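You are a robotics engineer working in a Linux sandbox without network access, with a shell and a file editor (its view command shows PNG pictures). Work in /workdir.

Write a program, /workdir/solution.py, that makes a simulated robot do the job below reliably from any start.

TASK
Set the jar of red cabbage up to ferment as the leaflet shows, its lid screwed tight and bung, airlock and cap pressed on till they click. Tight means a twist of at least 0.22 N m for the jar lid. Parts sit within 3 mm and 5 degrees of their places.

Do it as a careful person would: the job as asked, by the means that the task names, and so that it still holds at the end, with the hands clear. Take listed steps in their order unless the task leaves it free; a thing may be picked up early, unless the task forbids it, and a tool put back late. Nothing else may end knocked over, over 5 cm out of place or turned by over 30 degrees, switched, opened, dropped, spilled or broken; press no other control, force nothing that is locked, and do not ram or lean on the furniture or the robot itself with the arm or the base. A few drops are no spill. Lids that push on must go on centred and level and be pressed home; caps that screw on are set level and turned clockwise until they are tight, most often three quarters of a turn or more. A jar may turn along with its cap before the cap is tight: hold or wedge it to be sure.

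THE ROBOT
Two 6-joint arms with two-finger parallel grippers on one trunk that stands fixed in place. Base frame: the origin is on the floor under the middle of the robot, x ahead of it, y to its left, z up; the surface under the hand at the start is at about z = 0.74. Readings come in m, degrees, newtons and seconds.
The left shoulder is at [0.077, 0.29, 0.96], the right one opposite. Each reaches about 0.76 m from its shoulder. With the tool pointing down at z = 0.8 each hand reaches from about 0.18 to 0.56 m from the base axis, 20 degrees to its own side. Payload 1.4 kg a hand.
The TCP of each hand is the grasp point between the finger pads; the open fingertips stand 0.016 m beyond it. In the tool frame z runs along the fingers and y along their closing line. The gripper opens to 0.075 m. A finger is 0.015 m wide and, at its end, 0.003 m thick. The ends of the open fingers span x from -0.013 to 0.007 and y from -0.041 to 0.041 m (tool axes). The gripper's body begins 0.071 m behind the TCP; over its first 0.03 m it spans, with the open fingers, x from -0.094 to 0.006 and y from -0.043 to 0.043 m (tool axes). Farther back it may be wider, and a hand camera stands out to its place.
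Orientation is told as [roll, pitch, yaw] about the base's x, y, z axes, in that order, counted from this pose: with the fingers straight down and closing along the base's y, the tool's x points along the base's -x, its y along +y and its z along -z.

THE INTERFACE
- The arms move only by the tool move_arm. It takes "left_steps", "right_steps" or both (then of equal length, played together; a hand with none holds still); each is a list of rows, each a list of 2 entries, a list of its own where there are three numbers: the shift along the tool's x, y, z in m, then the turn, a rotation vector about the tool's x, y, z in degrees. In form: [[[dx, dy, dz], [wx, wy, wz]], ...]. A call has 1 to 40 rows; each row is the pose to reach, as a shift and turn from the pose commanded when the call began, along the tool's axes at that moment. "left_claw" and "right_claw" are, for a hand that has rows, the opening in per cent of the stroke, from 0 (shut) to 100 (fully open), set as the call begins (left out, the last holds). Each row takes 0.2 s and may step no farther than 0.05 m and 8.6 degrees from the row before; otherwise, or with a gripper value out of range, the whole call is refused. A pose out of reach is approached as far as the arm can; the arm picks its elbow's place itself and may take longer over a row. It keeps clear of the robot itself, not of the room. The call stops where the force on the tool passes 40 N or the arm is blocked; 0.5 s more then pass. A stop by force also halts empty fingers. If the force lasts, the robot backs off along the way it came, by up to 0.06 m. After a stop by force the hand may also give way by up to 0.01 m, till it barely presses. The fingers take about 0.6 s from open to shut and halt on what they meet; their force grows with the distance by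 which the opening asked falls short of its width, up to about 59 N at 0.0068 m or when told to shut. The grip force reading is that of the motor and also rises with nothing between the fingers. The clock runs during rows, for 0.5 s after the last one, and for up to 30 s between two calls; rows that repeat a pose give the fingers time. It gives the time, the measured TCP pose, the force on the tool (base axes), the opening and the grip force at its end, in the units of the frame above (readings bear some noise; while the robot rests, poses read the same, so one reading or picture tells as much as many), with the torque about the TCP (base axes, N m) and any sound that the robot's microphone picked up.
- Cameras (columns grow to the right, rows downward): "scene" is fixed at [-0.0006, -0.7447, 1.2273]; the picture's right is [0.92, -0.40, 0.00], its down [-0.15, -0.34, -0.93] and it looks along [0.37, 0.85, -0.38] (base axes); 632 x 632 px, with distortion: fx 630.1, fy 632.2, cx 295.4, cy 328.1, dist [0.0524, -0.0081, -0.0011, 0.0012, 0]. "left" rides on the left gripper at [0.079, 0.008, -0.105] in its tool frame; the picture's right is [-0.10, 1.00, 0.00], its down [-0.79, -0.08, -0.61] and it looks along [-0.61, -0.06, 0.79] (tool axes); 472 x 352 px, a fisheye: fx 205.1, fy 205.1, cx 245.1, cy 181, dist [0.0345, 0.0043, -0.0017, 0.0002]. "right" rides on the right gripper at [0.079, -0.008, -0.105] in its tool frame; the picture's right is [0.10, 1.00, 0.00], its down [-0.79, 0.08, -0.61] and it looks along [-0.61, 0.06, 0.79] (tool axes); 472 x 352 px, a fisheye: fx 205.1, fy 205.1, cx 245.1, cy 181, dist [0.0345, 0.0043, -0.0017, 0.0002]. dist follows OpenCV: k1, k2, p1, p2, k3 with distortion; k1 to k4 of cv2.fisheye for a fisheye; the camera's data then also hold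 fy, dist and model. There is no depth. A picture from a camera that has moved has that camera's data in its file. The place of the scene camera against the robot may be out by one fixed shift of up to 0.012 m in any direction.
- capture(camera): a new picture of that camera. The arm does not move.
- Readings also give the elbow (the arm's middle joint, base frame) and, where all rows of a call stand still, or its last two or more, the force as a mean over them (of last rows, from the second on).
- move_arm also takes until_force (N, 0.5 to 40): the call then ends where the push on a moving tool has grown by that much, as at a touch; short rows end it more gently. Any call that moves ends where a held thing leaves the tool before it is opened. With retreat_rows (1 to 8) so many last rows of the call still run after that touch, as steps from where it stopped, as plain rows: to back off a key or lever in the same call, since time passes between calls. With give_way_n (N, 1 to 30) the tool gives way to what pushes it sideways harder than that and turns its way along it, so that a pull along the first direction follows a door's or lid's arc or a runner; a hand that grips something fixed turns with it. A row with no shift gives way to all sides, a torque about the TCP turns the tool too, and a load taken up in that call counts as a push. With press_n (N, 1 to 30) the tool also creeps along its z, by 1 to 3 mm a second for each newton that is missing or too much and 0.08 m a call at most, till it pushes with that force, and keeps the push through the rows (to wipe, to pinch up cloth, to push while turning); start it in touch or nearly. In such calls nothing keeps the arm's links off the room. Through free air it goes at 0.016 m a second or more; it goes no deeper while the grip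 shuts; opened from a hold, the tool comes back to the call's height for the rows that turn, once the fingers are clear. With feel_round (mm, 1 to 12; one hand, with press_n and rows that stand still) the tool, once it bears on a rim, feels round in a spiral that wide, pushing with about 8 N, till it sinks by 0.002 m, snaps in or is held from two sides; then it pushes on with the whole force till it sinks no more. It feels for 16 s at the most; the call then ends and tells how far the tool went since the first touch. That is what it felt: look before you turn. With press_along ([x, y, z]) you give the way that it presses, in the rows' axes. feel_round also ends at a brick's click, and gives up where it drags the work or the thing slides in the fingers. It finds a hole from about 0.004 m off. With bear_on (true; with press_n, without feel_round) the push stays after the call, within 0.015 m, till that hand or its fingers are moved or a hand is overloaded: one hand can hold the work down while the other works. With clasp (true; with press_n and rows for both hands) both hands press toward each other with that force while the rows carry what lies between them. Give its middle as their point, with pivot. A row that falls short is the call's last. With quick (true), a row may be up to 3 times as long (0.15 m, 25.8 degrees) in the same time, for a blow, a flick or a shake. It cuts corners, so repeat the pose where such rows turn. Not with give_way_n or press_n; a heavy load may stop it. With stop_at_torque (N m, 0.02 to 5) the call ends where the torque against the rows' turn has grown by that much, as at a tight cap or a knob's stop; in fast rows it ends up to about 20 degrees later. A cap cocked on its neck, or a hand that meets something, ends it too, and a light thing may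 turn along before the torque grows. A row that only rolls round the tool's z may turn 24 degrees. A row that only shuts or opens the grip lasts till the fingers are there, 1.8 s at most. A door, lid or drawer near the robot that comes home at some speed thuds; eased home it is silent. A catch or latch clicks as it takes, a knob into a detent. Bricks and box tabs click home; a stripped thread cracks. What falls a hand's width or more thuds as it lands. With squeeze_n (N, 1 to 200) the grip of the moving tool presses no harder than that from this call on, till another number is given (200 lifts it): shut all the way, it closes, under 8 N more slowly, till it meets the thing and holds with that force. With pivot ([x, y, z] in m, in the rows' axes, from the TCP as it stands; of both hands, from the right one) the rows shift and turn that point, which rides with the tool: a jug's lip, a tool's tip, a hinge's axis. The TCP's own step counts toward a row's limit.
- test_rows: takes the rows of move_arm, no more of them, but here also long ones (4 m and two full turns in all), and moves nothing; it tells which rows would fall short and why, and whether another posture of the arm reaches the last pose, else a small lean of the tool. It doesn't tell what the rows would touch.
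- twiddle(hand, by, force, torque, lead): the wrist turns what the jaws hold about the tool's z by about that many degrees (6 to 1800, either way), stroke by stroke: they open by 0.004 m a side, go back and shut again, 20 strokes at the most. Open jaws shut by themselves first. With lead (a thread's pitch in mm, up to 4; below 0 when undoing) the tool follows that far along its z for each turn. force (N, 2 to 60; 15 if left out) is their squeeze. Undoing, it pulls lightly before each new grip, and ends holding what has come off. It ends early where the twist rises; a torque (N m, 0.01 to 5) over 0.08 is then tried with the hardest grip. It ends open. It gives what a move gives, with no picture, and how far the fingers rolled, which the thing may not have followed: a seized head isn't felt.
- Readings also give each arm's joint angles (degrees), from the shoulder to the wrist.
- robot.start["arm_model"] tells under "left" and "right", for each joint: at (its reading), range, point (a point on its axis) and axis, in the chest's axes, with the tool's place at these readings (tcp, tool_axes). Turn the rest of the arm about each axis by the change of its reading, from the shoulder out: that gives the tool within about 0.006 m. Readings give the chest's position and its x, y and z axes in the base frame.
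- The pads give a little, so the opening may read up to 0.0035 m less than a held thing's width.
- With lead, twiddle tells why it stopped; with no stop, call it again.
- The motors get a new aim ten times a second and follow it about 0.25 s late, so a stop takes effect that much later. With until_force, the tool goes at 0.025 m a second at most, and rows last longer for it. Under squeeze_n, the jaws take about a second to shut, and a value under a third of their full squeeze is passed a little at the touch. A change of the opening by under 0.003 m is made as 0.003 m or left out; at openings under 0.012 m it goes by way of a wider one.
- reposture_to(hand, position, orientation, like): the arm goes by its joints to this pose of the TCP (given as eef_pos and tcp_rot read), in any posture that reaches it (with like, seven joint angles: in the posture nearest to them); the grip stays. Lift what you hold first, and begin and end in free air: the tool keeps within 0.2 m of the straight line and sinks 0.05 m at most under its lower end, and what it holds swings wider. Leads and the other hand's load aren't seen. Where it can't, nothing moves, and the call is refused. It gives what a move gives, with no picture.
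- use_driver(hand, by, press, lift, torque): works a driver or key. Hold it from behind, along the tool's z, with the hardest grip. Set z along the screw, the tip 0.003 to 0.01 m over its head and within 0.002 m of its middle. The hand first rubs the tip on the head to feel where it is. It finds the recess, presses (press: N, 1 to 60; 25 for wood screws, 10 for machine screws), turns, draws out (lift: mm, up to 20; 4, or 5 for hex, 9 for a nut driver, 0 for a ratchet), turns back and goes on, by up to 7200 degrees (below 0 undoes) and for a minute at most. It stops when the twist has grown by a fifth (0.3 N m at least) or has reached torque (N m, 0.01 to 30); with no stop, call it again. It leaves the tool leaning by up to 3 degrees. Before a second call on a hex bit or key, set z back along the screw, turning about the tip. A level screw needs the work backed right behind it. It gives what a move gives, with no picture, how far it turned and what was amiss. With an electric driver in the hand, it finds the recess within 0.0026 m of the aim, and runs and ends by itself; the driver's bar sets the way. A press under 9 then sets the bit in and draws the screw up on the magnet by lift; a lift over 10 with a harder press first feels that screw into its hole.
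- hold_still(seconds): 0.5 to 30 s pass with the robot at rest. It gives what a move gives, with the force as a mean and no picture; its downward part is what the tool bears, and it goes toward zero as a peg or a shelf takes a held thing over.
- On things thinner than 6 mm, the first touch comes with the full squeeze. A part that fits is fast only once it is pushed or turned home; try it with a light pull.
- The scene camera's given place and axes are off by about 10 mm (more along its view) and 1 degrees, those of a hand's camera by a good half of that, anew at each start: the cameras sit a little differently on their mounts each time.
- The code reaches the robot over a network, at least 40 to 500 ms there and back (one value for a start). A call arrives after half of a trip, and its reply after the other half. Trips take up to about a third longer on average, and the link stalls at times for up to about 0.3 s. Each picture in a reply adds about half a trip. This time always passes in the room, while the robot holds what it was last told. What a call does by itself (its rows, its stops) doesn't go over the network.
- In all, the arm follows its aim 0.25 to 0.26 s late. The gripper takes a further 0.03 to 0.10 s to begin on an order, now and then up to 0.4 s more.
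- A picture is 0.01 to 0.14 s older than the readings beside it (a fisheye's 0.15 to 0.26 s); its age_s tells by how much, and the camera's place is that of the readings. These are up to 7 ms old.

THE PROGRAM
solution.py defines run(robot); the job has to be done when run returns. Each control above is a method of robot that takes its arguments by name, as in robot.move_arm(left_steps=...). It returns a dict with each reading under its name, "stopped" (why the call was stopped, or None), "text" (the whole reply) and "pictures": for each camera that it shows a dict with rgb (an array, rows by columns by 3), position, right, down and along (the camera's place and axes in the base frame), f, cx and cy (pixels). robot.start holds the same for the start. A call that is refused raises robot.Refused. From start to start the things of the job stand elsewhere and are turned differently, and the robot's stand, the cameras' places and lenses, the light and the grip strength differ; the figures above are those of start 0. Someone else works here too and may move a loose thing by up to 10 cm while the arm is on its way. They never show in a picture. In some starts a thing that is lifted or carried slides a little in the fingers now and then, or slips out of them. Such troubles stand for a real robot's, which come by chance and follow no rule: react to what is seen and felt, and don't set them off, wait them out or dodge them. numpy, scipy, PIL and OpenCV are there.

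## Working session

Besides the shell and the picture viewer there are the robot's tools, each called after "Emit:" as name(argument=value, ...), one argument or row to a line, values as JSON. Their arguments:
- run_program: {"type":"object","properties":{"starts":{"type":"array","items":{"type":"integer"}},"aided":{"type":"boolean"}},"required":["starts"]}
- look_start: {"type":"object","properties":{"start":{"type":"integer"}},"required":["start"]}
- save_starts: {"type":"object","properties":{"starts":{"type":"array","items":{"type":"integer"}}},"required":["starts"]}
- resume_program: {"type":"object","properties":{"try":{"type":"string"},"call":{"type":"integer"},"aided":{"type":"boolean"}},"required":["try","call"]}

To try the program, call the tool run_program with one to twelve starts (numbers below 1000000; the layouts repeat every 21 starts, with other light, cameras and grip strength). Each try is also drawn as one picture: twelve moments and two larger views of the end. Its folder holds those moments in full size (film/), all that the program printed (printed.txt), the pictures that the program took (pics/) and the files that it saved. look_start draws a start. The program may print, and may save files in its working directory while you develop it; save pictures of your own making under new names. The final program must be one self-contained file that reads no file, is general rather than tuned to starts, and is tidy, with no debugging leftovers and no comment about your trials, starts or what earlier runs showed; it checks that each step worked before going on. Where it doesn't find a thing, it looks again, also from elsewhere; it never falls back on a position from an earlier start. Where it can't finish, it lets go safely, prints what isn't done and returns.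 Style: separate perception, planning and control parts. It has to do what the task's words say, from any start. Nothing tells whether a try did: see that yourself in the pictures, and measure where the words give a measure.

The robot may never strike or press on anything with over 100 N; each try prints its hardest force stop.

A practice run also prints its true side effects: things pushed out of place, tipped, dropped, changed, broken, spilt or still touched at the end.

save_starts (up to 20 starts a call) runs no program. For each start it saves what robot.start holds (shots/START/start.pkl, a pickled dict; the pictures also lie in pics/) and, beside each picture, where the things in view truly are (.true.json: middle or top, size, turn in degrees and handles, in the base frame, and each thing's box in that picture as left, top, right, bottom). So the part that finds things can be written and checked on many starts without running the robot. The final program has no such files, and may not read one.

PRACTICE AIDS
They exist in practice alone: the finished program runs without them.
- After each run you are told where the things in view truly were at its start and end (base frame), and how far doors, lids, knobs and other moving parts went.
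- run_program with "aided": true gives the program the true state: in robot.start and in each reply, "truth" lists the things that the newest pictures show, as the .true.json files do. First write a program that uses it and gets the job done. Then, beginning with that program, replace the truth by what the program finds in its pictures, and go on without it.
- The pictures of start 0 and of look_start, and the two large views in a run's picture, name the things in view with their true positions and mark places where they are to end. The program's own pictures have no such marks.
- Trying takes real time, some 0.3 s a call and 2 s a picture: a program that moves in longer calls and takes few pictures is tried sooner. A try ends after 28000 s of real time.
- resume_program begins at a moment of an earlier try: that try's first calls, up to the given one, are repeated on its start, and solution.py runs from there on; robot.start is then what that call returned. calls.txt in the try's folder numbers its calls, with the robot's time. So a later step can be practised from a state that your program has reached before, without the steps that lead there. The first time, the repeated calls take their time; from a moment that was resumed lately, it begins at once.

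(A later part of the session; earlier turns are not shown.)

View /workdir/runs/057_start3074/film.png

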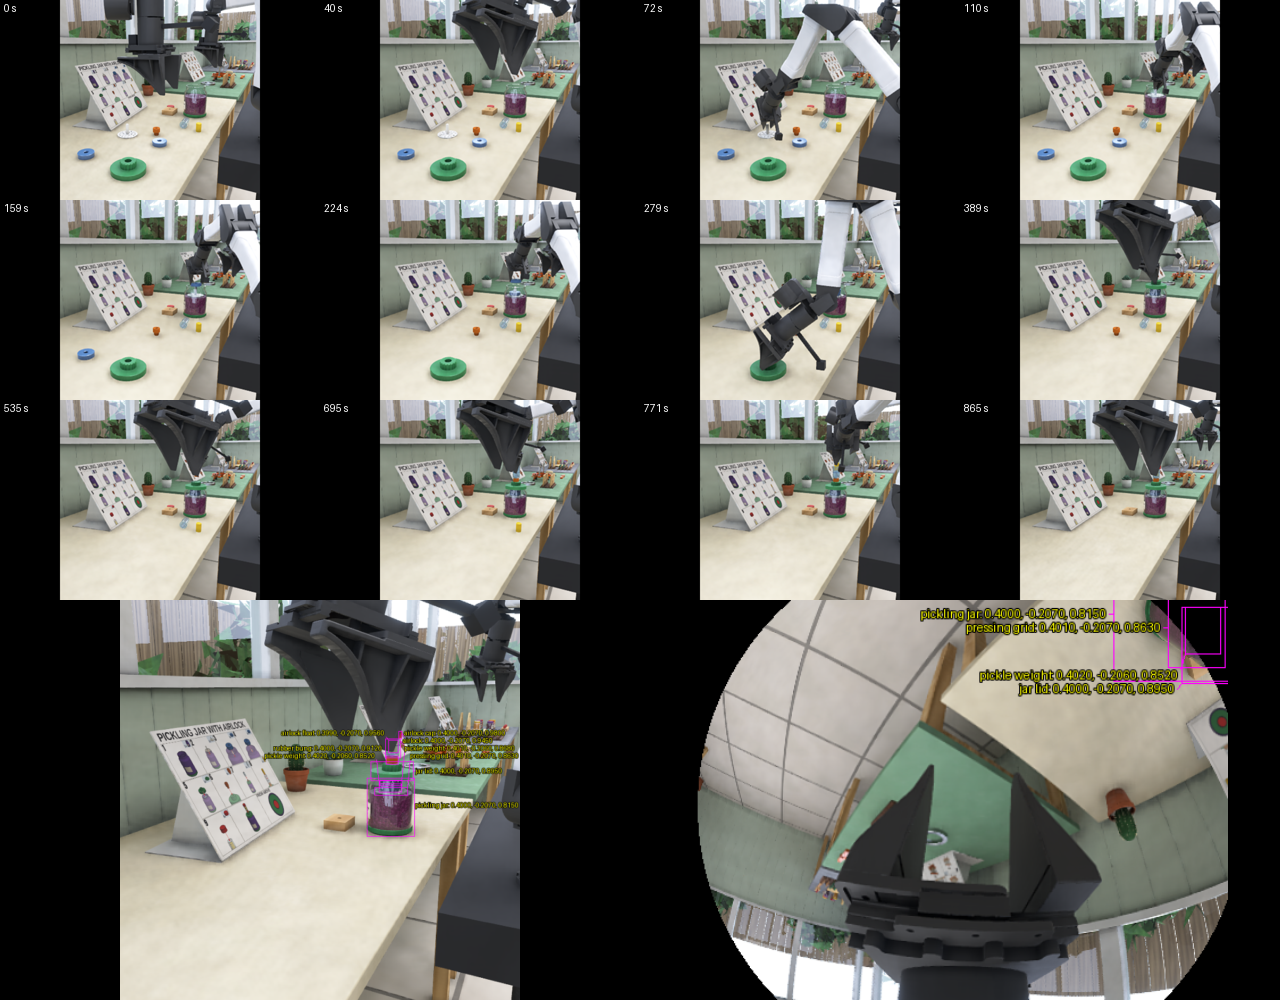

